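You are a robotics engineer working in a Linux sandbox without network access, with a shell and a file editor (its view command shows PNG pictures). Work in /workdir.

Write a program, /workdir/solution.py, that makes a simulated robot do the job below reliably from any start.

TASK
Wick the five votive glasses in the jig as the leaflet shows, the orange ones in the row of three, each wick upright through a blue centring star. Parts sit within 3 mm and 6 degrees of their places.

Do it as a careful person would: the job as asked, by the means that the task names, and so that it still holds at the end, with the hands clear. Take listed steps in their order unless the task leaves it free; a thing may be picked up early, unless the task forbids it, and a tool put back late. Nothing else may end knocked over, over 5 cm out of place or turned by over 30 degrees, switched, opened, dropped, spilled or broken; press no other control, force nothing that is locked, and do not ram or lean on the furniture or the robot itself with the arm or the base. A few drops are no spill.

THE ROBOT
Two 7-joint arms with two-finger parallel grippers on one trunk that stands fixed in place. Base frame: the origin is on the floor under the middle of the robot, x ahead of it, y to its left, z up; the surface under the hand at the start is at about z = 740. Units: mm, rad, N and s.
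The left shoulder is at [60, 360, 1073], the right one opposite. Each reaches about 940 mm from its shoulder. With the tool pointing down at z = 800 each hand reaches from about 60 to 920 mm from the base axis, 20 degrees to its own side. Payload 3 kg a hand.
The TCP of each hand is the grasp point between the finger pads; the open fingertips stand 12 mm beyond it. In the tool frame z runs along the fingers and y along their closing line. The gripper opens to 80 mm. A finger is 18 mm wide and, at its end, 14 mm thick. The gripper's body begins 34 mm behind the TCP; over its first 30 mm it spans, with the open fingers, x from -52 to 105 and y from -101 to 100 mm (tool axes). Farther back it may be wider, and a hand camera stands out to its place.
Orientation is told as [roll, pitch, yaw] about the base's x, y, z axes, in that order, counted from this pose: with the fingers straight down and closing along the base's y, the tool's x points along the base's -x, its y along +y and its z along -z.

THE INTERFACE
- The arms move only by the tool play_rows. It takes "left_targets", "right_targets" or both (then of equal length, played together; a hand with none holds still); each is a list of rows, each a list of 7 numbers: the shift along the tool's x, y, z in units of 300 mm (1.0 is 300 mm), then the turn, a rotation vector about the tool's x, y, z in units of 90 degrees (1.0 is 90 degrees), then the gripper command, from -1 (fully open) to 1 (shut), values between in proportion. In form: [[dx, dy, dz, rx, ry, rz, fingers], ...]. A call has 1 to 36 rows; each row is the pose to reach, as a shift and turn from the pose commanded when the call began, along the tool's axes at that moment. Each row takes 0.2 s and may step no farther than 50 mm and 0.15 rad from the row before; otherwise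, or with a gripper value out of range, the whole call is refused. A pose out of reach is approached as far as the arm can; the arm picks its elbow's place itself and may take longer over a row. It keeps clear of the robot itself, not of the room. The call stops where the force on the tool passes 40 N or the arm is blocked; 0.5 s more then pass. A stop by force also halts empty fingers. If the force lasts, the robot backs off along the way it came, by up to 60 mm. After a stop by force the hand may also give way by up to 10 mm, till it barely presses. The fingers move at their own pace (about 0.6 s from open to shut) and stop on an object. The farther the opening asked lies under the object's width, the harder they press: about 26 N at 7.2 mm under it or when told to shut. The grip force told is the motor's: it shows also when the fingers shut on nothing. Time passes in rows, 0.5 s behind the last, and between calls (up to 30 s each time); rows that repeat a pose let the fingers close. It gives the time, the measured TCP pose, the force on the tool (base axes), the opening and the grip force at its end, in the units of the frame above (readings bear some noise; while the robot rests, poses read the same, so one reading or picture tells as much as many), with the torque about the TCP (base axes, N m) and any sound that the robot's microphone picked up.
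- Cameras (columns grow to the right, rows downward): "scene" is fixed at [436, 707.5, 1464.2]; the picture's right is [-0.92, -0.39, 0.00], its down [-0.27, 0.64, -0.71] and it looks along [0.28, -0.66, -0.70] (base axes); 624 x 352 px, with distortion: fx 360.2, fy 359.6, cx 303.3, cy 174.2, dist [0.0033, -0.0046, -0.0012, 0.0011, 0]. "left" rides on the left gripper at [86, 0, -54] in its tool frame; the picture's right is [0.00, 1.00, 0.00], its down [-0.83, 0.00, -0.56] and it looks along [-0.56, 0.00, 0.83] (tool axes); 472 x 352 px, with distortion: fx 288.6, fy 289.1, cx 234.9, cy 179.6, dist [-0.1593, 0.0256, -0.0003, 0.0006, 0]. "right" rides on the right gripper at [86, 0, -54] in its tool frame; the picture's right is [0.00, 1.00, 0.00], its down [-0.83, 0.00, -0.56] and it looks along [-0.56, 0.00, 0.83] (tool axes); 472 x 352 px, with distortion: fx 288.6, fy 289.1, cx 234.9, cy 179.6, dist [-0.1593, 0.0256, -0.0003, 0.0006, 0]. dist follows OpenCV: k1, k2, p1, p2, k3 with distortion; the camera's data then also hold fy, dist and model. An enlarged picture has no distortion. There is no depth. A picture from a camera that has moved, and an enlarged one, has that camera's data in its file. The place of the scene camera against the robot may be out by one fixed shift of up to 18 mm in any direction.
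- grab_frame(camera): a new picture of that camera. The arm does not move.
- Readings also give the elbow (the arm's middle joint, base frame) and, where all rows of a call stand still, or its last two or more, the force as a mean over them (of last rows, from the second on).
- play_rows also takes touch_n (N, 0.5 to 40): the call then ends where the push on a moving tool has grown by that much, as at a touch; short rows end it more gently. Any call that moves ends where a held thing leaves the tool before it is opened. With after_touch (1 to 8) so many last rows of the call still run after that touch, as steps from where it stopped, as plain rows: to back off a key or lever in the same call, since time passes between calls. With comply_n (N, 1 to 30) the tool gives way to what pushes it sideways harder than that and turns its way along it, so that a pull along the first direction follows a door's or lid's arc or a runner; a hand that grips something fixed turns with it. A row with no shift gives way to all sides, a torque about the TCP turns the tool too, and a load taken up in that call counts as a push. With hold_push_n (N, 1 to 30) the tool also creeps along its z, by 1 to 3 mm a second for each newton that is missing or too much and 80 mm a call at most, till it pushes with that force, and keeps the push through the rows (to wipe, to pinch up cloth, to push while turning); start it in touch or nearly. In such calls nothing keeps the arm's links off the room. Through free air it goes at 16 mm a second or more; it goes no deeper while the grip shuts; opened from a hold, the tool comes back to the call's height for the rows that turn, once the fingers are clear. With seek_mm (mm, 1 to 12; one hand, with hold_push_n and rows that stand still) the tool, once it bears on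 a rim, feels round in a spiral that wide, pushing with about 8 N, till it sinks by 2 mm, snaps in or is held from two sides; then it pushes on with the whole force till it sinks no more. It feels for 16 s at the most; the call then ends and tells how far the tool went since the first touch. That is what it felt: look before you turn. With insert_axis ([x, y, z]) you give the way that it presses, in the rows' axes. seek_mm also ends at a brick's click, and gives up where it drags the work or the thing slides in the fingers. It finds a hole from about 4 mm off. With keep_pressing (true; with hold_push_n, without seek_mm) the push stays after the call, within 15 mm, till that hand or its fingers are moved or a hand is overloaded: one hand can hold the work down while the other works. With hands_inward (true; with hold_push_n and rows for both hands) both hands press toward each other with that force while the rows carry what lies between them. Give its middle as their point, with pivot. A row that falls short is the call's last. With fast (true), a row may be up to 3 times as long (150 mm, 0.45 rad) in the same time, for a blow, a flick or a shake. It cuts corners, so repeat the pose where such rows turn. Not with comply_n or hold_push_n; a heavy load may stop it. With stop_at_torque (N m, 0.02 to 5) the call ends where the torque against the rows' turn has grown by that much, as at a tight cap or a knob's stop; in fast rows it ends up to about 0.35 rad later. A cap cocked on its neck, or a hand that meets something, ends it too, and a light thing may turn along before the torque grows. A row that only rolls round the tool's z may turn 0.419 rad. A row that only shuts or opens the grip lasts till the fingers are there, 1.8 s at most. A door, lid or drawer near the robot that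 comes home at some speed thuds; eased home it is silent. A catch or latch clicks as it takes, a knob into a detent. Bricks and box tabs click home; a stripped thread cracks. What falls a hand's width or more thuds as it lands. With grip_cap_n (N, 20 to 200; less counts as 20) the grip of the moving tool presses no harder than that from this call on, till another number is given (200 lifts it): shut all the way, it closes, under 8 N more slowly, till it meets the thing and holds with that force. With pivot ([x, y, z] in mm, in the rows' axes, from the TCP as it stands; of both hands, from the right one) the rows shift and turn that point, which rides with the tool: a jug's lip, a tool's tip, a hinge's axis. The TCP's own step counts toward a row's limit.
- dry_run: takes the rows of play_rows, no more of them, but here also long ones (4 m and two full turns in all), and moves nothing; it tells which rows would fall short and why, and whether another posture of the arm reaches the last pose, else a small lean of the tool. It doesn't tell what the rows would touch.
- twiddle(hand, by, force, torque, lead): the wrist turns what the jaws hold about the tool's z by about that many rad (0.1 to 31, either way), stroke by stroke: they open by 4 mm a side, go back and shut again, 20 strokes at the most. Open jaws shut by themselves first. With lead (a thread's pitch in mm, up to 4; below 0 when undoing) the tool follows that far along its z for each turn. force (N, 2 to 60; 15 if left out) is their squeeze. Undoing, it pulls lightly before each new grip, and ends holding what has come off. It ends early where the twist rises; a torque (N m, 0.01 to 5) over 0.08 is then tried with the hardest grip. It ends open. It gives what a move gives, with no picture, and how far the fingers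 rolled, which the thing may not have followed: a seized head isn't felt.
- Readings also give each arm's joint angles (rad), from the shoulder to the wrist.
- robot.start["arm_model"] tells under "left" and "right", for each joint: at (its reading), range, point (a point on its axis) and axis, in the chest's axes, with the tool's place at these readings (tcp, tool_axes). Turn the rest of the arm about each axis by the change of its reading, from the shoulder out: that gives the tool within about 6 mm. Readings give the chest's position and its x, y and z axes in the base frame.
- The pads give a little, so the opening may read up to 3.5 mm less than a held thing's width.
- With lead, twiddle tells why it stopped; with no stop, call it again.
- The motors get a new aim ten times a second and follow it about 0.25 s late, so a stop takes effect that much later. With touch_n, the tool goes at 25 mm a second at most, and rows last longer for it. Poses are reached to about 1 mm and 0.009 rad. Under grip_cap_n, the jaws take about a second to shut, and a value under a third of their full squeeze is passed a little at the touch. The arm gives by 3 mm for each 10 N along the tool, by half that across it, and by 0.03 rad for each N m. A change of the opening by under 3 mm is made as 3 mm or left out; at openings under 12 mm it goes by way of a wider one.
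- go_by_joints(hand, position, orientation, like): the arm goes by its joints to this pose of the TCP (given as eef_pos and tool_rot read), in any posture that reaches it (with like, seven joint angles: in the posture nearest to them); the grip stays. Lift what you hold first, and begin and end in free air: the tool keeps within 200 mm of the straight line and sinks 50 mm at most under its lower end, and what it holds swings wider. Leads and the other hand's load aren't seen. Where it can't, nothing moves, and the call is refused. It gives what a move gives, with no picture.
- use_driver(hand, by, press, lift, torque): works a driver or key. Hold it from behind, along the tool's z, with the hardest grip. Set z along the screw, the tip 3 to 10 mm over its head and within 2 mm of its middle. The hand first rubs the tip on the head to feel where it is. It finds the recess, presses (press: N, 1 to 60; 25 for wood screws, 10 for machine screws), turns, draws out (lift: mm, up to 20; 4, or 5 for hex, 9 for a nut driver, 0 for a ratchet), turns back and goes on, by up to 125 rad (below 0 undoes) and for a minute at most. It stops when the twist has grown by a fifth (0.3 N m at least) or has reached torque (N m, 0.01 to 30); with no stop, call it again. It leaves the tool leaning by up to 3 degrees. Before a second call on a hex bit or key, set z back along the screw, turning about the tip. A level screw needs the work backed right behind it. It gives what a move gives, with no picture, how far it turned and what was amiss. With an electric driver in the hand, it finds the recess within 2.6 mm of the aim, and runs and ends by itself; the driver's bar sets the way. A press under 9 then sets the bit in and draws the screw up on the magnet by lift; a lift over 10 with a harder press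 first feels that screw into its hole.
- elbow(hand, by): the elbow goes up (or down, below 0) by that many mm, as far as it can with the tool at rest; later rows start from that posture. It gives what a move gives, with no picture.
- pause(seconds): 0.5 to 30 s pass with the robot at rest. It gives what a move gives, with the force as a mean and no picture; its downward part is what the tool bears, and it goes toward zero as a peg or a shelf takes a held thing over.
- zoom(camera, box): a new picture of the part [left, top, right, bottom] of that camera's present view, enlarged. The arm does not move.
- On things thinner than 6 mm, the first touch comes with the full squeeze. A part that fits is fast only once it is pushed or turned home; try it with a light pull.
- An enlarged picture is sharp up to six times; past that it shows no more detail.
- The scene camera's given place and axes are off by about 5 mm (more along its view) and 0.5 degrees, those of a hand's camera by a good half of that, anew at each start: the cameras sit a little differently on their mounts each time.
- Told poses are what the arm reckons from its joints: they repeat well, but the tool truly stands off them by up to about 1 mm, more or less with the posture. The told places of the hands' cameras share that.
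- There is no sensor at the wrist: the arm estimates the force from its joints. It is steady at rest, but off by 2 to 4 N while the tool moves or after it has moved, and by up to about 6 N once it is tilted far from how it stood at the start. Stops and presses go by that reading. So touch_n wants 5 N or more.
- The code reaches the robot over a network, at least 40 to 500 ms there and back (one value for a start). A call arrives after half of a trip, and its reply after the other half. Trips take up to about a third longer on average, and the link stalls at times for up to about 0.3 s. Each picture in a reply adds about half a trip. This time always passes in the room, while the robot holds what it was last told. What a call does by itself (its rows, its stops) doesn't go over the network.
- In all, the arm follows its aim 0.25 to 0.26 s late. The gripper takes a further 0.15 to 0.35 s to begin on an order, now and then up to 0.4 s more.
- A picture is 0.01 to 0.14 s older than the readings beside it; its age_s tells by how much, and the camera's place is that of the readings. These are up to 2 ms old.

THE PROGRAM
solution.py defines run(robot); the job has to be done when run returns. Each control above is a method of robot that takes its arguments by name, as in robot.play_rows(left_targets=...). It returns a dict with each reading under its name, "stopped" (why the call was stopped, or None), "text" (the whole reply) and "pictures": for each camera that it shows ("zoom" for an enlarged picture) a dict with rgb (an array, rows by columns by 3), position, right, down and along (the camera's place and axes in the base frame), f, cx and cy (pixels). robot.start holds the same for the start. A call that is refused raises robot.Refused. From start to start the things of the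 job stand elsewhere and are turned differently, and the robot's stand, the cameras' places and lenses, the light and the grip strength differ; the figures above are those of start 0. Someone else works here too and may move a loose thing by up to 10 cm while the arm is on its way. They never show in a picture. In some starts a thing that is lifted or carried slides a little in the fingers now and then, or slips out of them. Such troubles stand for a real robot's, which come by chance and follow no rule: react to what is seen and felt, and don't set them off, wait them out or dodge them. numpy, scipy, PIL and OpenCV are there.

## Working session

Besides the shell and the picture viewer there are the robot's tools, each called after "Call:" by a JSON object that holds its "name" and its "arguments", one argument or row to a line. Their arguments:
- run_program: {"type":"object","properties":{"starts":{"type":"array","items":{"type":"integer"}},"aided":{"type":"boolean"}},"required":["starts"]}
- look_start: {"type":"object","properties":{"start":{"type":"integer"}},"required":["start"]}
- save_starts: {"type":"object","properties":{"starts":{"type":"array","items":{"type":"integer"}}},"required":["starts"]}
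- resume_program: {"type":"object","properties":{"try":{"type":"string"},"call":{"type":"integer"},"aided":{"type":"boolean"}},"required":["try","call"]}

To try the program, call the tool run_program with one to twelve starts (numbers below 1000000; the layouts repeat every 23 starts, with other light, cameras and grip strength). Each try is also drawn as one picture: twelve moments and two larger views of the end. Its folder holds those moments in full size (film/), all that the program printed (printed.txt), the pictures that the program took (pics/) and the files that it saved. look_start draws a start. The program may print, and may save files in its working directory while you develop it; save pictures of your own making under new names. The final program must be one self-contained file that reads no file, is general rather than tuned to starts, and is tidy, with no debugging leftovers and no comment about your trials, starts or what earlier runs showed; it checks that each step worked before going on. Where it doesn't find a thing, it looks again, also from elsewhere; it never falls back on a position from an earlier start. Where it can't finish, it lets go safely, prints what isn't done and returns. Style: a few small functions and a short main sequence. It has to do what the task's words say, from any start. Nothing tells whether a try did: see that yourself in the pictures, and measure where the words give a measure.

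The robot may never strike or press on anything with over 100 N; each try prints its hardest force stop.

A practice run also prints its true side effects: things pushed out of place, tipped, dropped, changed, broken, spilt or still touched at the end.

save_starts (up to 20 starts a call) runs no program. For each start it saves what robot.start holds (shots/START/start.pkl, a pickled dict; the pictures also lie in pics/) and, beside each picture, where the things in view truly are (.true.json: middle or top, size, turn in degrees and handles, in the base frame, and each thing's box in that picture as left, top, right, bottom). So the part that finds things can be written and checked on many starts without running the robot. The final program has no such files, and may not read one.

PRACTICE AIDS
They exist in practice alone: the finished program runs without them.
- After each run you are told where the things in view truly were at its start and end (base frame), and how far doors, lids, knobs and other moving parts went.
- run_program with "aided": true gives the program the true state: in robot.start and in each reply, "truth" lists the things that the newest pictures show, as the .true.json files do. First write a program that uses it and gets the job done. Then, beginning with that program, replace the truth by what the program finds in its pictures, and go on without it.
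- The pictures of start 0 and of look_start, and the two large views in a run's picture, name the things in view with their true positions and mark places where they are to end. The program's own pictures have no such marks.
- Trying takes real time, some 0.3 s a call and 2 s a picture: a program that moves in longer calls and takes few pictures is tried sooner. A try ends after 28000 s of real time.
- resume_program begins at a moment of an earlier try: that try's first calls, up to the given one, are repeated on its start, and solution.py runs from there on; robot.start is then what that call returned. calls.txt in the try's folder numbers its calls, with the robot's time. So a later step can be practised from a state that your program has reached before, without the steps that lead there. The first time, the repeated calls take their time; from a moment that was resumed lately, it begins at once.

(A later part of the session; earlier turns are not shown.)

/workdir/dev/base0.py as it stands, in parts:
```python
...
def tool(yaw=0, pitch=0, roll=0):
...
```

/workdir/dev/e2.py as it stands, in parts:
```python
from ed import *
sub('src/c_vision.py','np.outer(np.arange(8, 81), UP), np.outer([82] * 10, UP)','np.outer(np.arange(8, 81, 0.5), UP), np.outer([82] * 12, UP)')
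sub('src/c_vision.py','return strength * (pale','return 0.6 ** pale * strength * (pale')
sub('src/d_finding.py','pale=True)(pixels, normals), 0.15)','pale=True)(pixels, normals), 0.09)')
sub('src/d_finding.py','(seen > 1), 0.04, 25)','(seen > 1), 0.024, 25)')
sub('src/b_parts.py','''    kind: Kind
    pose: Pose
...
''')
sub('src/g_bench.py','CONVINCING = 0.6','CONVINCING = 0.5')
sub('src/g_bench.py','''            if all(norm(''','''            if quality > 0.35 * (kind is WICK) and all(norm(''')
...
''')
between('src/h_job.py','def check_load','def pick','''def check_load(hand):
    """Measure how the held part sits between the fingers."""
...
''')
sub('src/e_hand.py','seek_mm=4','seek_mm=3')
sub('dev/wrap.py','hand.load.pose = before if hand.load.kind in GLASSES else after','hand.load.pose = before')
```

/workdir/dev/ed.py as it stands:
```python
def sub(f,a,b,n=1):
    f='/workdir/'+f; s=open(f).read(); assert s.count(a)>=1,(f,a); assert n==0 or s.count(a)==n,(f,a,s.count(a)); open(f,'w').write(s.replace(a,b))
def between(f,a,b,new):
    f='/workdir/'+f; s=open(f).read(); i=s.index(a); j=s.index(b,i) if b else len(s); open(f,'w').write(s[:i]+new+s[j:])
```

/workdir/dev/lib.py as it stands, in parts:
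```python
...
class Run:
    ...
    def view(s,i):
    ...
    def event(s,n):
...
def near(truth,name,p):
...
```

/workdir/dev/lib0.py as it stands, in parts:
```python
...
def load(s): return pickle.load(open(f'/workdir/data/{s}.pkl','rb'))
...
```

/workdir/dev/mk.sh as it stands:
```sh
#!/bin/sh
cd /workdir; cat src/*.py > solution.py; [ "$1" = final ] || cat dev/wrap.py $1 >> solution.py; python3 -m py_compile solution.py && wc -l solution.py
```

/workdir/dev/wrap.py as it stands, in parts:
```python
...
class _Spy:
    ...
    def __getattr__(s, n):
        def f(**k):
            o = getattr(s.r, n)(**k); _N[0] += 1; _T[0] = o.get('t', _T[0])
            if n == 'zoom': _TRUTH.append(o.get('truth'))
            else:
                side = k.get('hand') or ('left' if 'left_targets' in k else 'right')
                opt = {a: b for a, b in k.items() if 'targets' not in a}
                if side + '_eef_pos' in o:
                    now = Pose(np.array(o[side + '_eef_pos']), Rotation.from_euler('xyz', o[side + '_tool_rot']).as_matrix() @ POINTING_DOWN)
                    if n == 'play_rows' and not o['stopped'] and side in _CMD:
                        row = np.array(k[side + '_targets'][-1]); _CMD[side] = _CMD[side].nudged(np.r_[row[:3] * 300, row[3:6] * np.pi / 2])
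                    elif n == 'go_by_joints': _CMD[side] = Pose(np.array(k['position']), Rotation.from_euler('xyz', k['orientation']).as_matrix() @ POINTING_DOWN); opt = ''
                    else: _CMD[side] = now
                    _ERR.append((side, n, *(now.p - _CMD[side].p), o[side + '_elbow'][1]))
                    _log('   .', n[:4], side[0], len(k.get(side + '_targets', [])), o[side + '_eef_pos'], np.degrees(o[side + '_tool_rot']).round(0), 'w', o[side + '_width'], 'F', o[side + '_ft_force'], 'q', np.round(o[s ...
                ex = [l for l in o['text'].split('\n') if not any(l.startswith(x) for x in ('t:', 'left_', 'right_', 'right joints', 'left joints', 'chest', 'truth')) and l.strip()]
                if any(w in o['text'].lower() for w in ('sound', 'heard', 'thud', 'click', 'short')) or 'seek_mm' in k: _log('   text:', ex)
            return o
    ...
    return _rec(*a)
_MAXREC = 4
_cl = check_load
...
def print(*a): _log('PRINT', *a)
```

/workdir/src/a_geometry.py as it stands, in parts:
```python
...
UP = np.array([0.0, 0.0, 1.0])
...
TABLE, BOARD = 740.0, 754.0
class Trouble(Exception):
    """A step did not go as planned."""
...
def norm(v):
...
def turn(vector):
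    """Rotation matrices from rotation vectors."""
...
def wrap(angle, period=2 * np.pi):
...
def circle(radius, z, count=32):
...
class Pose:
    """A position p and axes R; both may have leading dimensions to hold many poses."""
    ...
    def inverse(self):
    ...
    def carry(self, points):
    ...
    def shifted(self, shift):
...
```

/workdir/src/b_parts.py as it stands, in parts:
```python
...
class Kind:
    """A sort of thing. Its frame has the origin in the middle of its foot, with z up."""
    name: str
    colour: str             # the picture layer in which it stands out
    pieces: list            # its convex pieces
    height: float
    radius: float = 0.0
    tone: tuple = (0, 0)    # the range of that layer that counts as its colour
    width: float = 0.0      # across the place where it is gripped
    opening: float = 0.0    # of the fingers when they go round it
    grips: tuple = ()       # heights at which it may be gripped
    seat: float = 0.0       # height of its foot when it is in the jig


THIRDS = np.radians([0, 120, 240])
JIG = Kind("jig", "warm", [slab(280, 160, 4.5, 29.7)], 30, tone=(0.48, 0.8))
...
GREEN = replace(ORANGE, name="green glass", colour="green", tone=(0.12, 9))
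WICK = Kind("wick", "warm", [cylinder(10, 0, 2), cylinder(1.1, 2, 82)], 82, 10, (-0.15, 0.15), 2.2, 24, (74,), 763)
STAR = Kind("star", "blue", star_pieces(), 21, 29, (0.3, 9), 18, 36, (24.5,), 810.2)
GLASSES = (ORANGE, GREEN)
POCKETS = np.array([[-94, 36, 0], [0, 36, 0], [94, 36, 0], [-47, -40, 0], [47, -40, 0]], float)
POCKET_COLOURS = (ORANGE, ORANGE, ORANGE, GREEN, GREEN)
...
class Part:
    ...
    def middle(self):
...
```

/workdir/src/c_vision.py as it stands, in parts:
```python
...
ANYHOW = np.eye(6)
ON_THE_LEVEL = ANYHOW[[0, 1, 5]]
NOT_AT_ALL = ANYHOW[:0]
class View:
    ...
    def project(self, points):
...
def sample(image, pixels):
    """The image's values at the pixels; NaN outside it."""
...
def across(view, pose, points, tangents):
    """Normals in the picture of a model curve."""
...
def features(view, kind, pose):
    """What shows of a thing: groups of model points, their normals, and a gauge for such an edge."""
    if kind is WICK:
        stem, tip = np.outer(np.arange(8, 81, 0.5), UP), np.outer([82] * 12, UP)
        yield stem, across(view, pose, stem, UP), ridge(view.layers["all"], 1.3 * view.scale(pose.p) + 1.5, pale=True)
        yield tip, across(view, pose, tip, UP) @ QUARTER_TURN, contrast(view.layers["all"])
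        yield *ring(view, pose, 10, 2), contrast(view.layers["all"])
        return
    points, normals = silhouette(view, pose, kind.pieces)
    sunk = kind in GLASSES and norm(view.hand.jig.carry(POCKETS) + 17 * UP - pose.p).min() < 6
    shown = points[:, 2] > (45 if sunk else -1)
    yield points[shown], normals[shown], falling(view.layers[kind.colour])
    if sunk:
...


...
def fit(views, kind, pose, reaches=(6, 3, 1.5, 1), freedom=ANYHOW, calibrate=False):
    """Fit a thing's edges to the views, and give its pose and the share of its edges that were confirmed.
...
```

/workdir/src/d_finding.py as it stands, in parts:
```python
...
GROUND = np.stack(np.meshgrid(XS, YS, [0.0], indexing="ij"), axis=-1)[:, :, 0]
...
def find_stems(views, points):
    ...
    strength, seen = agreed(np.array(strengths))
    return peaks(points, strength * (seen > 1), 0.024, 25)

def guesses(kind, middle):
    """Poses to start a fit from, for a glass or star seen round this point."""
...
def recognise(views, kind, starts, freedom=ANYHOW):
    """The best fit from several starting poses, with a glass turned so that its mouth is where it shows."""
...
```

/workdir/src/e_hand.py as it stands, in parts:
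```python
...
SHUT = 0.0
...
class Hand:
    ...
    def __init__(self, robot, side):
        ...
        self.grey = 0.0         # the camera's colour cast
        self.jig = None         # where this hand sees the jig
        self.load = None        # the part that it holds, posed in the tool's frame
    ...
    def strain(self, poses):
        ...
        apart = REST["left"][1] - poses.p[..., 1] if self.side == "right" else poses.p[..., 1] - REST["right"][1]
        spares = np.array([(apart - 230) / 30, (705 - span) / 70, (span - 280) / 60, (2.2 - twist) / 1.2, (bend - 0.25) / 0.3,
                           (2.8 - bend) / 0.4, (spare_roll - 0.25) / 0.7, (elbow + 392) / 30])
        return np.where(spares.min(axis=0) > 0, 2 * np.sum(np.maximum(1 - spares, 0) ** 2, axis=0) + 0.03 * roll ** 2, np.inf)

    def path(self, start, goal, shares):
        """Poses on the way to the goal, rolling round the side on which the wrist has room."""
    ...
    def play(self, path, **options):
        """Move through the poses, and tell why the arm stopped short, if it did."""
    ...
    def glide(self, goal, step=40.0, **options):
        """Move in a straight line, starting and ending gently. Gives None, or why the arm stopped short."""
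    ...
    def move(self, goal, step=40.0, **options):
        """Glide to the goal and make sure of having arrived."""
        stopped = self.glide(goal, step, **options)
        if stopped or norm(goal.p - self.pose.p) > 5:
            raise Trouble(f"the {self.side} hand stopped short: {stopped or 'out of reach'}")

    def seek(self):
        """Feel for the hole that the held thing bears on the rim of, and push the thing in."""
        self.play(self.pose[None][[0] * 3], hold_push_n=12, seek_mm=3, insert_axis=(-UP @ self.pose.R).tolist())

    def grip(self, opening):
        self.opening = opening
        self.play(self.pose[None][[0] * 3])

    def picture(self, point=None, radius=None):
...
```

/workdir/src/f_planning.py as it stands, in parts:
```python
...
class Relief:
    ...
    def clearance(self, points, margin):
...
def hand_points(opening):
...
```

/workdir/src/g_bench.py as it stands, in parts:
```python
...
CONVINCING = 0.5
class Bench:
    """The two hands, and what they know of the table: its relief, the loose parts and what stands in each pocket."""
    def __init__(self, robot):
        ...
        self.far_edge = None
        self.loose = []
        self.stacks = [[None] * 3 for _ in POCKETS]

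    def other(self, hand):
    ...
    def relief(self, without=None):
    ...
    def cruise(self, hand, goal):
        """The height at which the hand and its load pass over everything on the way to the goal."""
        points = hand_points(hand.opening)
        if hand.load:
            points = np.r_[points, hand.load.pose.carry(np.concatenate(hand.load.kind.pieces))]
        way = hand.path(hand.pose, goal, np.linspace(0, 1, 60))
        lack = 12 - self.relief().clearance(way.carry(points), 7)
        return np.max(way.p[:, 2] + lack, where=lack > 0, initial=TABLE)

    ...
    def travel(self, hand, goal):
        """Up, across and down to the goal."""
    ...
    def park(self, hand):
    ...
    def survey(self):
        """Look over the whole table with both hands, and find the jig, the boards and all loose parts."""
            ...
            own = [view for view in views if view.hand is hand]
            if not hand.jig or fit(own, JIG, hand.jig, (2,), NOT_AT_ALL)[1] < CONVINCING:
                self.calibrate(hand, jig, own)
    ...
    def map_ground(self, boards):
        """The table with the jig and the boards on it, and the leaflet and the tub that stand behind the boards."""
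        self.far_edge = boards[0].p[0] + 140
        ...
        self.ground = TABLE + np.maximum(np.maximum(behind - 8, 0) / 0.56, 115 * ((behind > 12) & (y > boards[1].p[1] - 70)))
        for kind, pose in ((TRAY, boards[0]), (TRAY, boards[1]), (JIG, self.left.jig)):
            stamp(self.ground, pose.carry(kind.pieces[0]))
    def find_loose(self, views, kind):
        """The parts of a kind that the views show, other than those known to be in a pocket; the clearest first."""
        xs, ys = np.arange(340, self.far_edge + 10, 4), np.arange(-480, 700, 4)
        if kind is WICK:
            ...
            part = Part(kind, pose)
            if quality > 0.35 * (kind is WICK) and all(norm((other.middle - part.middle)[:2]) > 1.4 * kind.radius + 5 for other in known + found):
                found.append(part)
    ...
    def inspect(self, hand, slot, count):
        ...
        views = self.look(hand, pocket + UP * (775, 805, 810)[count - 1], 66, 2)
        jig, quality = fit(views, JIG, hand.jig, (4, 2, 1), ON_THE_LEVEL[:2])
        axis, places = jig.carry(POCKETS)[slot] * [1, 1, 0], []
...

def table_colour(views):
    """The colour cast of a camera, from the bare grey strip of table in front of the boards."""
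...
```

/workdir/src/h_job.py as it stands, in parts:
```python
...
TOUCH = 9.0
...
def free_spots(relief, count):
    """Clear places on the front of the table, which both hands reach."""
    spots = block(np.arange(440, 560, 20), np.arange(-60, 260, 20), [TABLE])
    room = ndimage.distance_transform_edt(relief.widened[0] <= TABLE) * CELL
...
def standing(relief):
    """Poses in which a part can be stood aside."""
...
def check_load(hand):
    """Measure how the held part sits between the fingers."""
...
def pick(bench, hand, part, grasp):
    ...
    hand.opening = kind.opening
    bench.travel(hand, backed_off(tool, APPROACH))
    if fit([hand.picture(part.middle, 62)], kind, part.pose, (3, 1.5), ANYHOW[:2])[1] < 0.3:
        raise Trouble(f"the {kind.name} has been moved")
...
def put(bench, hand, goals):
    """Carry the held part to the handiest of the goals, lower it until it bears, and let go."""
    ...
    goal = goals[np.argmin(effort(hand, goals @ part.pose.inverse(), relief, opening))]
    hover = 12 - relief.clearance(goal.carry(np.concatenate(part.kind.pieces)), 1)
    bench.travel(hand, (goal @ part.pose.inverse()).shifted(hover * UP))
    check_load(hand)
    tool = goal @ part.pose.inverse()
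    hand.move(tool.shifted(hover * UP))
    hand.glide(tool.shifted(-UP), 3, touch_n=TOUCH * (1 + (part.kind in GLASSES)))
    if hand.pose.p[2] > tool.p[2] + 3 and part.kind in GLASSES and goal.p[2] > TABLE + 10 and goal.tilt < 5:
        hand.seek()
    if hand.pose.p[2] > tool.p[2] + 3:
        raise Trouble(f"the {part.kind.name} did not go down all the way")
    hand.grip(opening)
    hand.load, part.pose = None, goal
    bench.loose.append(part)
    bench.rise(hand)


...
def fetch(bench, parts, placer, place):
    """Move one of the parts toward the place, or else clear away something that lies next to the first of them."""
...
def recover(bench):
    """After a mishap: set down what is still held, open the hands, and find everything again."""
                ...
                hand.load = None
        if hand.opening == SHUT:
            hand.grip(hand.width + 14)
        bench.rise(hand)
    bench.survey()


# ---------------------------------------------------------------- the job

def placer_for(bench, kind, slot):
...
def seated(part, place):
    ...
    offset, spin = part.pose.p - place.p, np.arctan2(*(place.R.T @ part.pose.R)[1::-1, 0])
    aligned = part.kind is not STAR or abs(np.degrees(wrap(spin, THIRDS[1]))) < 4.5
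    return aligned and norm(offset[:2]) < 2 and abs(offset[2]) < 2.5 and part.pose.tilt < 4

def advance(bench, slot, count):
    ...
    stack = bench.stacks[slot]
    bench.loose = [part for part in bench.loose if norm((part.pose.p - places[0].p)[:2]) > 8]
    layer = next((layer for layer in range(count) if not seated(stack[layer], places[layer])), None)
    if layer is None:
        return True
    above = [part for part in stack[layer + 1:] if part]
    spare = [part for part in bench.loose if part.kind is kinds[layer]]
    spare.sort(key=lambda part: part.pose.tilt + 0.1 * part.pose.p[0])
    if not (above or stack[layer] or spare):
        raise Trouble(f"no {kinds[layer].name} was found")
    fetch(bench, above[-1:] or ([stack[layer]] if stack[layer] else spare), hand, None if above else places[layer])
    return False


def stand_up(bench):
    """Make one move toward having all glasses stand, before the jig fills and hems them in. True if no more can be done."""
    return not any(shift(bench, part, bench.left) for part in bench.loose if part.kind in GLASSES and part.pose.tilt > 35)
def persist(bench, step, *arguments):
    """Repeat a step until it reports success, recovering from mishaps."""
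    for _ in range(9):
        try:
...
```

View /tmp/a.png

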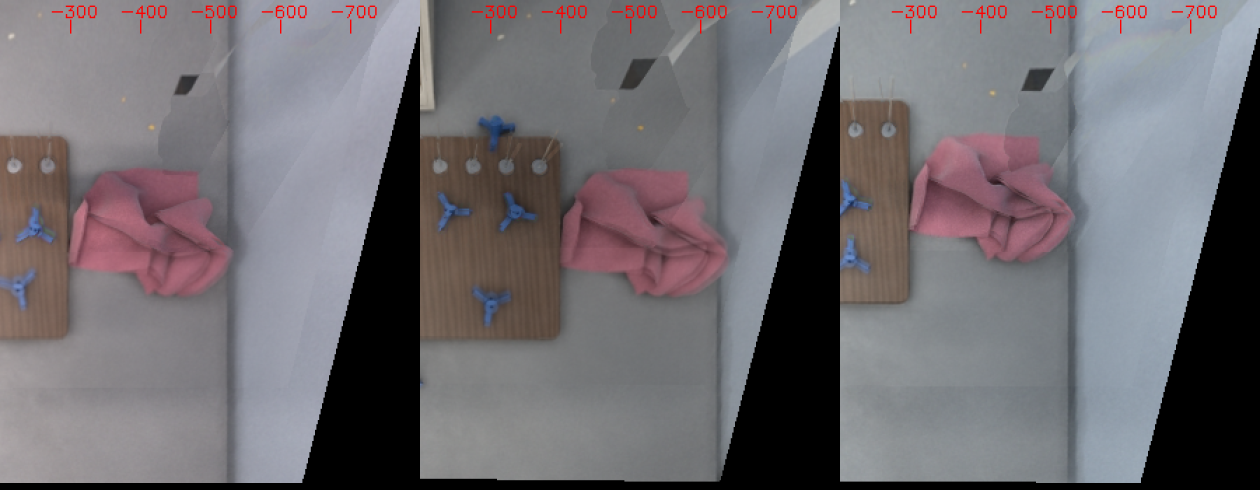

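```bash
cd /workdir; dev/lg 016_start3 '^.23[0-9] ' | grep 'recognise.* wick\|ADVANCE\|PICK\|RECOVER\|recognise.*glass\|fit.*jig' | sed -e 's/ d \[[^]]*\]//'  -e 's/ v \[[^]]*\]//' -e 's/ax\[[^]]*\] //' | cut -c1-130 | head -78
```

```text
[235 386s] fit#57 jig [663 82.5 740 ] yaw0.8 q0.39 
[246 402s] fit#58 jig [654.7 81.4 740 ] yaw1.4 q0.75 
[246 402s] fit#59 jig [655.7 83 740 ] yaw1.5 q0.74 
[246 402s] fit#60 jig [655.4 82.1 740 ] yaw-178.5 q0.71 
[246 402s] fit#61 jig [655.8 82.9 740 ] yaw-178.5 q0.58 
[246 402s] fit#62 jig [662.8 83.7 740 ] yaw1.1 q0.42 
[262 432s] fit#63 jig [656.8 83.1 740 ] yaw1.6 q0.87 
[262 432s] fit#64 jig [655.5 84.5 740 ] yaw1.6 q0.73 
[262 432s] fit#65 jig [656.6 83.3 740 ] yaw-178.3 q0.77 
[262 432s] fit#66 jig [655.5 84.4 740 ] yaw-178.4 q0.60 
[262 432s] recognise#69 orange glass [657.4 118.7 755 ] yaw-99.0 q0.20 
[262 432s] recognise#70 orange glass [749.9 122.4 763.9] yaw30.9 q0.38 
[262 432s] recognise#71 orange glass [559.5 117 763.7] yaw161.5 q0.43 err [0.6 1.9 7.6] tilt 4.3/0
[262 432s] recognise#72 green glass [508.4 427.9 749.3] yaw-58.5 q0.50 err [0.1 -0 -0.3] tilt 24.2/25
[262 432s] recognise#73 green glass [604 446.6 755.5] yaw-131.8 q0.49 err [0.5 0.6 1.5] tilt 1.1/0
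[262 432s] recognise#74 green glass [508.6 427.9 748.5] yaw-1.1 q0.52 err [0 0 -1.3] tilt 24.8/25
[262 432s] recognise#75 wick [758.9 -267.6 748.8] yaw-0.1 q0.59 err [0.7 -0.4 -2.2] tilt 0.4/0
[262 432s] recognise#76 wick [758.4 -175.1 749.9] yaw-1.2 q0.53 err [0.5 -0.2 -1.1] tilt 0.2/0
[262 432s] recognise#77 wick [758.8 -129.2 749.2] yaw-0.1 q0.54 err [0.8 -0.2 -1.8] tilt 0.0/0
[262 432s] recognise#78 wick [758.8 -221.2 749.1] yaw-0.5 q0.60 err [1.1 -0.5 -1.9] tilt 0.6/0
[262 432s] recognise#79 wick [590.8 -216.5 755.6] yaw-0.1 q0.26 
[262 432s] ADVANCE slot 2 count 1
[267 448s] fit#85 jig [656 85 740] yaw1.6 q0.74 
[267 448s] recognise#86 orange glass [747.9 123.5 756 ] yaw1.6 q0.69 err [0.9 0.5 0 ] tilt 0.0/0
[267 448s] ADVANCE slot 3 count 1
[272 454s] fit#87 jig [655.8 84.7 740 ] yaw1.6 q0.90 
[272 454s] recognise#88 green glass [609.8 44.6 763.3] yaw1.6 q0.05 
[282 470s] recognise#89 green glass [603 447 754] yaw10.2 q0.81 err [0 1 -0] tilt 0.1/0
[282 470s] PICK left green glass [603 447 754] yaw10.2 tool [603 446.9 796 ] ax[-0 0.3 -100 ] yaw145.2 theta 0
[298 494s] ADVANCE slot 3 count 1
[303 500s] fit#93 jig [655.8 84.2 740 ] yaw1.6 q0.75 
[303 500s] recognise#94 green glass [609.3 42.6 756.2] yaw1.6 q0.91 err [0.3 0.6 0.2] tilt 0.0/0
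[303 500s] ADVANCE slot 4 count 1
[308 507s] fit#95 jig [655.4 84.5 740 ] yaw1.6 q0.81 
[308 507s] recognise#96 green glass [705.1 45.3 767.9] yaw1.6 q0.09 
[318 524s] recognise#97 green glass [508.7 428.3 749.6] yaw-136.4 q0.83 err [0.2 0.2 -0.1] tilt 24.5/25
[318 524s] PICK left green glass [508.7 428.3 749.6] yaw-136.4 tool [491.3 428.2 787.8] ax[-8.8 -9.2 -99.2] yaw-170.5 theta 30
[335 554s] ADVANCE slot 4 count 1
[341 563s] fit#101 jig [655.7 84.3 740 ] yaw1.6 q0.70 
[341 563s] recognise#102 green glass [703.5 44.9 756 ] yaw1.6 q0.91 err [0.5 -0.1 -0 ] tilt 0.0/0
[341 563s] ADVANCE slot 0 count 2
[351 579s] fit#103 jig [655.1 83.3 740 ] yaw1.5 q0.77 
[351 579s] recognise#104 orange glass [560.3 116.7 755.6] yaw1.5 q0.75 err [0.3 -0.3 -0.4] tilt 0.0/0
[351 579s] recognise#105 wick [561.2 116.5 763 ] yaw1.5 q0.36 
[359 590s] recognise#106 wick [758.6 -129.1 750.3] yaw-0.4 q0.92 err [0.5 -0.3 -0.7] tilt 0.3/0
[359 590s] PICK right wick [758.6 -129.1 750.3] yaw-0.4 tool [758.4 -129.4 824.3] ax[0.2 0.5 -100 ] yaw-120.4 theta 0
[373 614s] ADVANCE slot 0 count 2
[378 620s] fit#110 jig [655.2 83.7 740 ] yaw1.5 q0.74 
[378 620s] recognise#111 orange glass [560.4 117 755.9] yaw1.5 q0.74 err [0.4 -0 -0.1] tilt 0.0/0
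[378 620s] recognise#112 wick [560.1 116.6 763 ] yaw1.5 q0.93 err [0.1 -0.2 1 ] tilt 0.3/0
[378 620s] ADVANCE slot 1 count 2
[383 626s] fit#113 jig [655.7 83.5 740 ] yaw1.5 q0.65 
[383 626s] recognise#114 orange glass [654.8 119.6 756 ] yaw1.5 q0.66 err [0.8 -0.4 -0 ] tilt 0.0/0
[383 626s] recognise#115 wick [660.8 122.3 763.7] yaw1.0 q0.39 
[392 641s] recognise#116 wick [758.5 -175.5 751.5] yaw0.0 q0.79 err [0.6 -0.3 0.5] tilt 0.3/0
[392 641s] PICK right wick [758.5 -175.5 751.5] yaw0.0 tool [758.6 -175.1 825.5] ax[8.6 14.5 -98.6] yaw-120.0 theta 10
[406 664s] ADVANCE slot 1 count 2
[410 669s] fit#120 jig [655.7 83.6 740 ] yaw1.5 q0.62 
[410 669s] recognise#121 orange glass [654.7 119.5 755.9] yaw1.5 q0.71 err [0.7 -0.5 -0.1] tilt 0.0/0
[410 669s] recognise#122 wick [654.4 120.1 763 ] yaw1.5 q0.91 err [0.5 -0 1 ] tilt 0.1/0
[410 669s] ADVANCE slot 2 count 2
[415 676s] fit#123 jig [655.2 83.7 740 ] yaw1.5 q0.55 
[415 676s] recognise#124 orange glass [748.2 122.6 755.7] yaw1.5 q0.75 err [0.2 -0.4 -0.3] tilt 0.0/0
[415 676s] recognise#125 wick [750.7 124.1 763.5] yaw0.8 q0.39 
[423 688s] recognise#126 wick [758.2 -267.6 751.5] yaw0.0 q0.74 err [0 -0.8 0.5] tilt 0.3/0
[423 688s] PICK right wick [758.2 -267.6 751.5] yaw0.0 tool [757.9 -267.9 825.5] ax[17.4 30.1 -93.8] yaw-120.0 theta 20
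[437 712s] ADVANCE slot 2 count 2
[441 716s] fit#130 jig [655.1 83.4 740 ] yaw1.5 q0.62 
[441 716s] recognise#131 orange glass [748 122.4 755.4] yaw1.5 q0.72 err [0 -0.6 -0.6] tilt 0.0/0
[441 716s] recognise#132 wick [747.5 122.2 763 ] yaw1.5 q0.81 err [0.5 -0.7 1 ] tilt 0.0/0
[441 716s] ADVANCE slot 3 count 2
[446 723s] fit#133 jig [655.7 83.1 740 ] yaw1.5 q0.59 
[446 723s] recognise#134 green glass [609.6 42.1 755 ] yaw1.5 q0.89 err [0.6 0.1 -1 ] tilt 0.0/0
[446 723s] recognise#135 wick [618.3 50.6 763.2] yaw1.3 q0.28 
[455 736s] recognise#136 wick [758.1 -221.4 750.9] yaw-0.5 q0.87 err [-0.1 -0.6 -0.1] tilt 0.3/0
[455 736s] PICK right wick [758.1 -221.4 750.9] yaw-0.5 tool [757.8 -221.7 824.9] ax[0.4 0.4 -100 ] yaw-120.5 theta 0
[469 760s] ADVANCE slot 3 count 2
[474 766s] fit#140 jig [655.3 82.9 740 ] yaw1.5 q0.61 
```

```bash
cd /workdir/dev; cat > e3.py <<'E'
from ed import *
# parts
sub('src/b_parts.py','''    seat: float = 0.0       # height of its foot when it is in the jig
''','''    seat: float = 0.0       # height of its foot when it is in the jig
    sag: float = 0.0        # how far it can slide down in the fingers and still be held
''')
sub('src/b_parts.py','757.2)','756.5, 28)')
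sub('src/b_parts.py','(74,), 763)','(74,), 763, 18)')
sub('src/b_parts.py','810.2)','810, 8)')
# vision
sub('src/c_vision.py','''        yield stem, across(''','''        stem = stem[(stem[:, 2] > 68) | ~(sample(view.layers["blue"], view.project(pose.carry(stem))) > STAR.tone[0])]
        yield stem, across(''')
sub('src/c_vision.py','.min() < 6','.min() < 20')
sub('src/d_finding.py','0.024, 25)','0.018, 25)')
# hand
sub('src/e_hand.py','''        self.jig = None ''','''        self.wall = -525.0      # the y of the wall on the right, at its nearest
        self.jig = None ''')
between('src/e_hand.py','''        spares = np.array(''','''        return np.where(spares''','''        wrist = poses.p[..., 1] - 250 * np.maximum(poses.axis[..., 1] - 0.2, 0)
        spares = np.array([(apart - 230) / 30, (np.minimum(wrist, elbow) - self.wall - 133) / 30, (705 - span) / 70, (span - 280) / 60,
                           (2.2 - twist) / 1.2, (bend - 0.25) / 0.3, (2.8 - bend) / 0.4, (spare_roll - 0.25) / 0.7])
''')
between('src/e_hand.py','''        stopped = self.glide(goal, step, **options)''','''    def grip''','''        stopped = self.glide(goal, step, **options)
        if not stopped and norm(goal.p - self.pose.p) > 2.5:
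            stopped = self.glide(goal, step, **options)
        if stopped or norm(goal.p - self.pose.p) > 5:
            raise Trouble(f"the {self.side} hand stopped short: {stopped or 'out of reach'}")

    def wiggle(self, radius):
        """Press down and go round a small circle, so that the held thing finds its way into a hole."""
        shifts = np.r_[circle(radius, 0, 10), np.zeros((3, 3))]
        self.play(self.pose[None][[0] * len(shifts)].shifted(shifts), hold_push_n=12, insert_axis=(-UP @ self.pose.R).tolist())

''')
# bench
sub('src/g_bench.py','''            points = np.r_[points, hand.load.pose.carry(np.concatenate(hand.load.kind.pieces))]
        way = hand.path(hand.pose, goal, np.linspace(0, 1, 60))
        lack = 12 - self.relief().clearance(way.carry(points), 7)
''','''            load = (way @ hand.load.pose).carry(np.concatenate(hand.load.kind.pieces))
            points = np.concatenate([points, load - hand.load.kind.sag * UP], axis=1)
        lack = 12 - self.relief().clearance(points, 7)
''')
sub('src/g_bench.py','''        points = hand_points(hand.opening)
''','''        way = hand.path(hand.pose, goal, np.linspace(0, 1, 60))
        points = way.carry(hand_points(hand.opening))
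''')
sub('src/g_bench.py','''        self.loose = []
''','''        self.unsure = True      # whether the table has to be looked over again
        self.loose = []
''')
sub('src/g_bench.py','(2,), NOT_AT_ALL)[1] < CONVINCING:','(2,), NOT_AT_ALL)[1] < 0.55:')
between('src/g_bench.py','''        """The table with the jig and''','''        for kind, pose in''','''        """The table with the jig and the boards, the leaflet and the tub behind them, and the cloth and the wall on their right."""
        self.far_edge, self.right.wall = boards[0].p[0] + 140, boards[0].p[1] - 350
        behind, y = GROUND[..., 0] - self.far_edge, GROUND[..., 1]
        self.ground = TABLE + np.max([np.maximum(behind - 8, 0) / 0.56, 115 * ((behind > 12) & (y > boards[1].p[1] - 70)),
                                      50 * ((abs(behind + 130) < 95) & (y < boards[0].p[1] - 126))], axis=0)
''')
sub('src/g_bench.py','np.arange(-480, 700, 4)','np.arange(self.right.wall + 100, 720, 4)')
sub('src/g_bench.py','quality > 0.35 * (kind','quality > 0.42 * (kind')
between('src/g_bench.py','''        jig, quality = fit(views, JIG, hand.jig, (4, 2, 1)''','def table_colour','''        jig, quality = fit(views, JIG, hand.jig, (8, 4, 2, 1), ON_THE_LEVEL[:2])
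        if quality > CONVINCING and norm(jig.p - hand.jig.p) > 4:
            self.left.jig = self.right.jig = None
            raise Trouble("the jig has moved")
        axis, places = jig.carry(POCKETS)[slot] * [1, 1, 0], []
        for layer, kind in enumerate((POCKET_COLOURS[slot], WICK, STAR)[:count]):
            places.append(Pose(axis + kind.seat * UP, jig.R))
            self.stacks[slot][layer] = part = find_at(views, kind, places[-1])
            if part:
                self.loose = [other for other in self.loose if other.kind is not kind or norm((other.middle - part.middle)[:2]) > 20]
                axis = part.pose.p * [1, 1, 0] if layer == 0 else axis
        return places


def find_at(views, kind, place):
    """The part that stands at a place in the jig, or close to it; None if there is none."""
    if kind in GLASSES:
        pose, quality = recognise(views, kind, [place, place.shifted(11 * UP)], ANYHOW[:3])
        return Part(kind, pose) if quality > 0.4 else None
    if kind is WICK:
        pose, quality = recognise(views, kind, [place] + [place.shifted(shift) for shift in circle(12, 0, 6)], ANYHOW[[0, 1, 3, 4]])
    else:
        pose, quality = recognise(views, kind, [place] + guesses(kind, place.p + 13 * UP)[:6])
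    return Part(kind, pose, views[0].hand) if quality > 0.55 else None


''')
# job
sub('src/h_job.py','np.arange(440, 560, 20)','np.arange(460, 560, 20)')
between('src/h_job.py','''    hover = 12 - relief''','''    hand.grip(opening)''','''    tool = goal @ part.pose.inverse()
    hover = 12 + part.kind.sag - relief.clearance(goal.carry(np.concatenate(part.kind.pieces)), 1)
    bench.travel(hand, tool.shifted(hover * UP))
    check_load(hand)
    hand.glide(tool.shifted(-UP), 4, touch_n=TOUCH)
    into_pocket = part.kind in GLASSES and goal.p[2] > TABLE + 10 and goal.tilt < 5
    for radius in (1, 2, 3):
        if into_pocket and hand.pose.p[2] > tool.p[2] + 3:
            hand.wiggle(radius)
    if hand.pose.p[2] > tool.p[2] + part.kind.sag + 2:
        raise Trouble(f"the {part.kind.name} did not go down all the way")
''')
between('src/h_job.py','''            try:
                bench.travel''','''        if hand.opening == SHUT''','''            with contextlib.suppress(Trouble):
                put(bench, hand, standing(bench.relief()))
            hand.load = None
''')
sub('src/h_job.py','''    bench.survey()


# ---''','''    bench.survey()
    bench.unsure = False


# ---''')
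sub('src/h_job.py','norm(offset[:2]) < 2 and abs(offset[2]) < 2.5 and','norm(offset[:2]) < 2 + 1.5 * glass and abs(offset[2]) < 2.5 + 2 * glass and')
sub('src/h_job.py','''    aligned = part.kind''','''    glass = part.kind in GLASSES
    aligned = part.kind''')
between('src/h_job.py','''    bench.loose = [part for part in bench.loose if norm((part.pose.p''','''def stand_up''','''    layer = next((layer for layer in range(count) if not seated(stack[layer], places[layer])), None)
    if layer is None:
        return True
    kind, place = kinds[layer], places[layer]
    in_the_way = [part for part in stack[layer:] + bench.loose if part and norm((part.middle - place.p)[:2]) < 40]
    parts = sorted(in_the_way, key=lambda part: part.middle[2])[-1:]
    parts = parts or sorted((part for part in bench.loose if part.kind is kind), key=lambda part: part.pose.tilt + 0.1 * part.pose.p[0])
    if not parts:
        raise Trouble(f"no {kind.name} was found")
    fetch(bench, parts, hand, place if parts[0].kind is kind and len(in_the_way) < 2 else None)
    return False


''')
between('src/h_job.py','''    for _ in range(9):''',None,'''    for _ in range(10):
        try:
            if bench.unsure:
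                recover(bench)
            if step(bench, *arguments):
                return True
        except (Trouble, bench.left.robot.Refused) as trouble:
            print(trouble)
            bench.unsure = True
    return False


def run(robot):
    bench = Bench(robot)
    persist(bench, stand_up)
    for layers in (1, 2, 3):
        for slot in range(len(POCKETS)):
            persist(bench, advance, slot, layers)
    for hand in bench.hands:
        bench.park(hand)
''')
sub('dev/wrap.py',"'seek_mm' in k","False")
sub('dev/wrap.py',"_MAXREC = 4","_MAXREC = 6")
E
python3 e3.py; ./mk.sh; cat > t22.py <<'E'
from lib import *
r=Run('016_start1')
for n in (157,165,177,192,204,219,234,249,158,170,197,166,178):
    V,k,p0,p,q=r.event(n); t=time.time(); V[0].hand.mount
    import lib
    rec=lib.recognise; out=[]
    def spy(*a): o=rec(*a); out.append(o); return o
    lib.recognise=spy; part=find_at(V,k,p0); lib.recognise=rec
    print(n,k.name,f'{q:.2f} -> {out[0][1]:.2f}',out[0][0].p-p0.p,f'{out[0][0].tilt:.1f}',f'{time.time()-t:.1f}s')
r=Run('016_start3')
for n,e in enumerate(r.ev):
  if n>150 and e['kind']=='wick' and len(e['views'])==2 or n in (105,115,125,135):
    V,k,p0,p,q=r.event(n); out=[]
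    lib.recognise=spy; part=find_at(V,k,p0); lib.recognise=rec
    print(n,k.name,f'{q:.2f} -> {out[0][1]:.2f}',out[0][0].p-p0.p,out[0][0].p+41*out[0][0].axis,f'{out[0][0].tilt:.1f}',[(t['centre'],t['tilt']) for t in [near(V[-1].truth,'votive wick',p0.p)] if t])
E
python3 t22.py
```

```text
1154 solution.py
157 wick 0.95 -> 0.95 [ 0.35 -0.69  0.  ] 0.3 0.2s
165 wick 0.50 -> 0.64 [-1.71  7.46  0.24] 6.2 0.2s
177 wick 0.50 -> 0.78 [-0.72  0.89  0.  ] 0.6 0.2s
192 wick 0.66 -> 0.84 [-0.87  0.24  0.  ] 0.3 0.2s
204 wick 0.46 -> 0.67 [ 0.52 -0.11  0.  ] 0.2 0.2s
219 wick 0.47 -> 0.65 [ 0.46 -0.14  0.  ] 0.2 0.1s
234 wick 0.43 -> 0.66 [ 0.71 -0.15  0.  ] 0.2 0.1s
249 wick 0.45 -> 0.67 [ 0.43 -0.14  0.  ] 0.3 0.2s
158 star 0.26 -> 0.25 [ 1.96  4.48 15.66] 69.2 0.2s
170 star 0.32 -> 0.33 [10.77  6.8   5.47] 68.1 0.2s
197 star 0.39 -> 0.40 [ 0.68  2.44 -8.72] 35.3 0.2s
166 star 0.90 -> 0.91 [-0.55 -0.36 -0.79] 1.2 0.1s
178 star 0.93 -> 0.93 [ 0.32 -0.08 -0.62] 1.1 0.1s
105 wick 0.36 -> 0.36 [ 0.94 -0.22  0.02] [562.33 115.83 804.  ] 1.8 [([758.0, -83.0, 792.0], 0)]
115 wick 0.39 -> 0.39 [6.03 2.76 0.73] [654.12 118.54 804.  ] 10.8 [([560.0, 117.0, 803.0], 0)]
125 wick 0.39 -> 0.40 [-2.1  -4.04  0.74] [744.62 110.95 804.  ] 10.9 [([654.0, 120.0, 803.0], 0)]
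135 wick 0.28 -> 0.27 [9.09 8.43 0.2 ] [615.73  47.7  804.  ] 5.7 [([654.0, 120.0, 803.0], 0)]
163 wick 0.31 -> 0.32 [-2.58  9.99  0.93] [ 631.08 -438.52  780.  ] 12.2 [([758.0, -83.0, 792.0], 0)]
171 wick 0.24 -> 0.27 [ 4.23 11.14  1.39] [697.36  55.81 804.  ] 15.0 [([747.0, 123.0, 803.0], 0)]
178 wick 0.92 -> 0.91 [-1.17 -0.07  0.  ] [703.13  44.08 804.  ] 0.5 [([702.0, 45.0, 803.0], 0)]
181 wick 0.95 -> 0.95 [-0.29 -0.37  0.  ] [560.22 116.74 804.  ] 0.2 [([560.0, 117.0, 803.0], 0)]
189 wick 0.50 -> 0.74 [-0.44 -0.25  0.  ] [560.1 116.4 804. ] 0.1 [([560.0, 117.0, 803.0], 0)]
196 wick 0.40 -> 0.43 [11.81 -5.02  0.46] [566.45 111.76 804.  ] 8.6 [([551.0, 124.0, 802.0], 33)]
213 wick 0.33 -> 0.33 [-2.59  7.41  1.57] [ 632.6  -443.36  780.  ] 15.9 [([609.0, 43.0, 803.0], 0)]
221 wick 0.37 -> 0.54 [10.96 -5.95  0.89] [564.01 107.37 804.  ] 12.0 [([551.0, 124.0, 802.0], 33)]
238 wick 0.35 -> 0.36 [-3.15  9.26  1.13] [ 632.03 -443.77  780.  ] 13.5 [([609.0, 43.0, 803.0], 0)]
249 wick 0.35 -> 0.53 [-6.92 15.28  1.17] [551.15 123.19 804.  ] 13.7 [([551.0, 124.0, 802.0], 33)]
```

```bash
cd /workdir/dev; cat > e4.py <<'E'
from ed import *
between('src/g_bench.py','def find_at','def table_colour','')
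open('/workdir/src/d_finding.py','a').write('''

def find_at(views, kind, place):
    """The part that stands at its place in the jig, or askew close to it; None if there is none."""
    least = 0.4 if kind in GLASSES else 0.55
    pose, quality = fit(views, kind, place, (5, 3, 1.5, 1, 1), {WICK: ANYHOW[:2], STAR: ANYHOW}.get(kind, ANYHOW[:3]))
    if quality < least:
        if kind is WICK:
            starts = [place.shifted(shift) for shift in circle(11, 0, 6)]
            starts += [Pose(place.p + 4 * UP - 10 * way, turn(0.53 * np.cross(UP, way))) for way in circle(1, 0, 12)]
        else:
            starts = guesses(kind, place.p + (kind.height / 2 + 5) * UP)[:6 if kind is STAR else 1]
        pose, quality = recognise(views, kind, starts)
    return Part(kind, pose, views[0].hand) if quality > least else None
''')
E
python3 e4.py; cat > t22.py <<'E'
from lib import *
import lib,re
f0=lib.fit; r0=lib.recognise
for run in sys.argv[1:]:
  r=Run(run)
  for n,e in enumerate(r.ev):
    if e['fn']=='recognise' and len(e['views'])==2 and e['p0'][1]>-200:
      V,k,p0,p,q=r.event(n); out=[]
      if k in GLASSES: p0=Pose(p0.p*[1,1,0]+756.5*UP,p0.R)
      def spy(*a): o=f0(*a); out.append(o); return o
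      def spy2(*a): o=r0(*a); out.append(o); return o
      lib.fit=spy; lib.recognise=spy2; part=find_at(V,k,p0)
      t=near(V[-1].truth,{'wick':'votive wick'}.get(k.name,k.name.split()[-1]),p0.p+UP*k.height/2)
      there=t and norm(np.array(t['centre'])-p0.p-UP*k.height/2)<25
      print(run,n,k.name,'THERE' if there else 'none ',f'{out[0][1]:.2f} {out[-1][1]:.2f}',(out[-1][0].p-p0.p).round(1),f'{out[-1][0].tilt:.1f}',t['tilt'] if there else '', 'WRONG' if bool(part)!=bool(there) else '')
E
python3 t22.py 016_start1 016_start3 016_start7 016_start9 > /tmp/o.txt; python3 - <<'E'
import collections,numpy as np
d=collections.defaultdict(list)
for l in open('/tmp/o.txt'):
    w=l.replace(' glass','').split(); d[w[2],w[3]].append((float(w[4]),float(w[5])))
    if 'WRONG' in l or (w[3]=='THERE' and w[4]!=w[5]): print(l.strip())
for k,v in sorted(d.items()): v=np.array(v); print(k,len(v),np.percentile(v[:,0],[0,10,50,90,100]),np.percentile(v[:,1],[0,10,50,90,100]))
E
```

```text
016_start1 100 wick none  0.28 0.62 [-4.1 11.9 15.5] 38.6  WRONG
016_start1 110 wick none  0.33 0.58 [14.4  8.   2.8] 38.5  WRONG
016_start1 127 wick none  0.41 0.56 [  7.6  -7.6 -19. ] 24.1  WRONG
016_start3 145 wick none  0.16 0.56 [ 18.6 -11.1   6.2] 40.7  WRONG
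016_start3 196 wick THERE 0.34 0.84 [ 9.5 -5.7  5.4] 32.8 33
016_start3 221 wick THERE 0.42 0.79 [ 9.5 -5.6  4.7] 32.7 33
016_start3 249 wick THERE 0.42 0.82 [ 9.4 -5.7  4. ] 33.1 33
016_start7 87 wick none  0.43 0.58 [  2.7 -10.7   7. ] 35.6  WRONG
016_start7 110 wick none  0.30 0.59 [21.8  9.2 -0.4] 41.4  WRONG
016_start7 120 wick none  0.37 0.57 [ 8.7 -3.6 12.5] 37.5  WRONG
016_start7 181 green glass THERE 0.22 0.82 [-0.7 -3.1  4.6] 13.6 13
016_start7 187 green glass THERE 0.17 0.52 [0.2 2.3 3.8] 11.1 19
016_start7 212 green glass THERE 0.13 0.25 [-7.1 22.2  5.7] 18.2 19 WRONG
016_start7 235 green glass THERE 0.17 0.50 [-2.3  4.6  3.6] 8.4 19
016_start7 259 green glass THERE 0.12 0.80 [ 0.1 -1.1  5.1] 16.0 19
016_start9 385 wick THERE 0.22 0.85 [10. -9.  6.] 34.0 35
016_start9 408 wick THERE 0.28 0.88 [10.4 -8.9  5.6] 34.2 35
016_start9 430 wick THERE 0.24 0.84 [10.6 -8.8  4.6] 34.5 35
('green', 'THERE') 54 [0.12  0.528 0.79  0.93  0.97 ] [0.25  0.633 0.795 0.93  0.97 ]
('green', 'none') 13 [0.06  0.08  0.09  0.136 0.17 ] [0.02  0.032 0.11  0.146 0.23 ]
('orange', 'THERE') 72 [0.49  0.54  0.645 0.728 0.75 ] [0.49  0.54  0.645 0.728 0.75 ]
('orange', 'none') 15 [0.07  0.104 0.14  0.188 0.2  ] [0.06  0.078 0.15  0.216 0.22 ]
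('star', 'THERE') 18 [0.88  0.887 0.935 0.98  0.98 ] [0.88  0.887 0.935 0.98  0.98 ]
('star', 'none') 26 [0.2   0.215 0.255 0.325 0.38 ] [0.24  0.27  0.32  0.375 0.44 ]
('wick', 'THERE') 64 [0.22  0.597 0.84  0.93  0.96 ] [0.57  0.736 0.84  0.93  0.96 ]
('wick', 'none') 33 [0.06 0.14 0.23 0.37 0.44] [0.25  0.306 0.48  0.578 0.62 ]
```

```bash
cd /workdir/dev; python3 - <<'E'
from ed import *
sub('src/d_finding.py','''    least = 0.4 if kind in GLASSES else 0.55
    pose, quality = fit(views, kind, place, (5, 3, 1.5, 1, 1), {WICK: ANYHOW[:2], STAR: ANYHOW}.get(kind, ANYHOW[:3]))
    if quality < least:
        if kind is WICK:
            starts = [place.shifted(shift) for shift in circle(11, 0, 6)]
            starts += [Pose(place.p + 4 * UP - 10 * way, turn(0.53 * np.cross(UP, way))) for way in circle(1, 0, 12)]
        else:
            starts = guesses(kind, place.p + (kind.height / 2 + 5) * UP)[:6 if kind is STAR else 1]
        pose, quality = recognise(views, kind, starts)
    return Part(kind, pose, views[0].hand) if quality > least else None
''','''    freedom, least, least_askew = {WICK: (2, 0.5, 0.7), STAR: (6, 0.6, 0.6)}.get(kind, (3, 0.4, 0.35))
    pose, quality = fit(views, kind, place, (5, 3, 1.5, 1, 1), ANYHOW[:freedom])
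    if quality > least:
        return Part(kind, pose, views[0].hand)
    ways = circle(1, 0, 12)
    starts = [place.shifted(11 * way) for way in ways[::2]] if kind is WICK else guesses(kind, place.p + (kind.height / 2 + 8) * UP)[:6]
    starts += [Pose(place.p + 4 * UP - 0.12 * kind.height * way, turn(0.006 * kind.height * np.cross(UP, way)) @ place.R) for way in ways]
    pose, quality = recognise(views, kind, starts)
    return Part(kind, pose, views[0].hand) if quality > least_askew else None
''')
E
python3 t22.py 016_start1 016_start3 016_start7 016_start9 > /tmp/o.txt; cat > t22b.py <<'E'
import collections,numpy as np
d=collections.defaultdict(list)
for l in open('/tmp/o.txt'):
    w=l.replace(' glass','').split(); d[w[2],w[3]].append((float(w[4]),float(w[5])))
    if 'WRONG' in l or (w[3]=='THERE' and w[4]!=w[5]): print(l.strip())
for k,v in sorted(d.items()): v=np.array(v); print(k,len(v),np.percentile(v[:,0],[0,10,50,90,100]),np.percentile(v[:,1],[0,10,50,90,100]))
E
python3 t22b.py; ./sm 016_start9 130 | tail -22
```

```text
016_start3 196 wick THERE 0.34 0.84 [ 9.5 -5.7  5.4] 32.8 33
016_start3 221 wick THERE 0.42 0.80 [ 9.5 -5.7  4.6] 32.7 33
016_start3 249 wick THERE 0.42 0.83 [ 9.4 -5.7  4. ] 33.1 33
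016_start7 181 green glass THERE 0.22 0.83 [-0.7 -3.2  4.7] 13.7 13
016_start7 187 green glass THERE 0.17 0.77 [-0.5 -4.3  6.6] 19.9 19
016_start7 212 green glass THERE 0.13 0.83 [ 0.1 -3.1  6.1] 18.5 19
016_start7 235 green glass THERE 0.17 0.70 [-1.  -4.1  7. ] 19.7 19
016_start7 259 green glass THERE 0.12 0.81 [-0.5 -4.2  6.8] 20.0 19
016_start9 385 wick THERE 0.22 0.84 [10.  -9.1  5.9] 34.0 35
016_start9 408 wick THERE 0.28 0.86 [10.4 -8.9  5.6] 34.3 35
016_start9 430 wick THERE 0.24 0.85 [10.6 -8.8  4.6] 34.5 35
('green', 'THERE') 54 [0.12  0.528 0.79  0.93  0.97 ] [0.51  0.656 0.8   0.93  0.97 ]
('green', 'none') 13 [0.06  0.08  0.09  0.136 0.17 ] [0.09  0.104 0.16  0.218 0.23 ]
('orange', 'THERE') 72 [0.49  0.54  0.645 0.728 0.75 ] [0.49  0.54  0.645 0.728 0.75 ]
('orange', 'none') 15 [0.07  0.104 0.14  0.188 0.2  ] [0.09  0.164 0.22  0.294 0.33 ]
('star', 'THERE') 18 [0.88  0.887 0.935 0.98  0.98 ] [0.88  0.887 0.935 0.98  0.98 ]
('star', 'none') 26 [0.2   0.215 0.255 0.325 0.38 ] [0.27  0.28  0.31  0.385 0.45 ]
('wick', 'THERE') 64 [0.22  0.597 0.84  0.93  0.96 ] [0.57  0.736 0.84  0.93  0.96 ]
('wick', 'none') 33 [0.06 0.14 0.23 0.37 0.44] [0.25  0.294 0.49  0.6   0.66 ]
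[1092 1595s] PICK right star [439.3 199.6 739.4] yaw-29.0 tool [439.6 199.7 763.9] yaw-59.0 theta 0
[1111 1622s] PICK right star [656.2 -80.3 809.6] yaw-91.1 tool [656.1 -80 834.1] yaw-106.1 theta 0
[1141 1665s] PICK right star [439.5 200.2 739.7] yaw59.1 tool [439.8 200.3 764.2] yaw-75.9 theta 0
[1161 1694s] PICK right star [656.1 -80.5 809.3] yaw-90.6 tool [656.3 -80.1 833.8] yaw-120.6 theta 0
[1190 1736s] PICK right star [440 199.6 739.6] yaw75.1 tool [440.1 199.6 764.1] yaw-74.9 theta 0
[1218 1776s] PICK right star [655.5 -79.3 809.3] yaw29.9 tool [655.7 -79.1 833.8] yaw-120.1 theta 0
[1237 1802s] PICK right star [581 60 809.5] yaw-90.8 tool [580.6 60 834 ] yaw179.2 theta 0
[1258 1834s] PICK right wick [582.6 69.1 764.1] yaw-89.9 tool [567 62.4 836.1] yaw-150.6 theta 10
[1260 1836s] !! TROUBLE in pick the wick has been moved
[1260 1836s] PRINT the wick has been moved
[1291 1881s] PICK right wick [578.2 72.1 763.7] yaw-90.3 tool [571.4 60 836.4] yaw-120.7 theta 10
[1293 1884s] !! TROUBLE in pick the wick has been moved
[1293 1884s] PRINT the wick has been moved
[1326 1933s] PICK right wick [578.9 71.8 763.7] yaw-90.2 tool [571.8 60.2 836.4] yaw-120.6 theta 10
[1328 1936s] !! TROUBLE in pick the wick has been moved
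[1328 1936s] PRINT the wick has been moved
[1328 1936s] CRASH Traceback (most recent call last):
 if _NREC[0] > _MAXREC: raise RuntimeError('too many recoveries')
RuntimeError: too many recoveries
[1328 1936s] PRINT CRASH any recoveries')
RuntimeError: too many recoveries
[1328 1936s] END cpu 78 min elbow -390.0
```

```bash
cd /workdir/dev; python3 - <<'E'
from ed import *
sub('src/d_finding.py','{WICK: (2, 0.5, 0.7), STAR: (6, 0.6, 0.6)}.get(kind, (3, 0.4, 0.35))','{WICK: (2, 0.5, 0.73), STAR: (6, 0.6, 0.6)}.get(kind, (3, 0.4, 0.5))')
E
./mk.sh
```

```text
1155 solution.py
```

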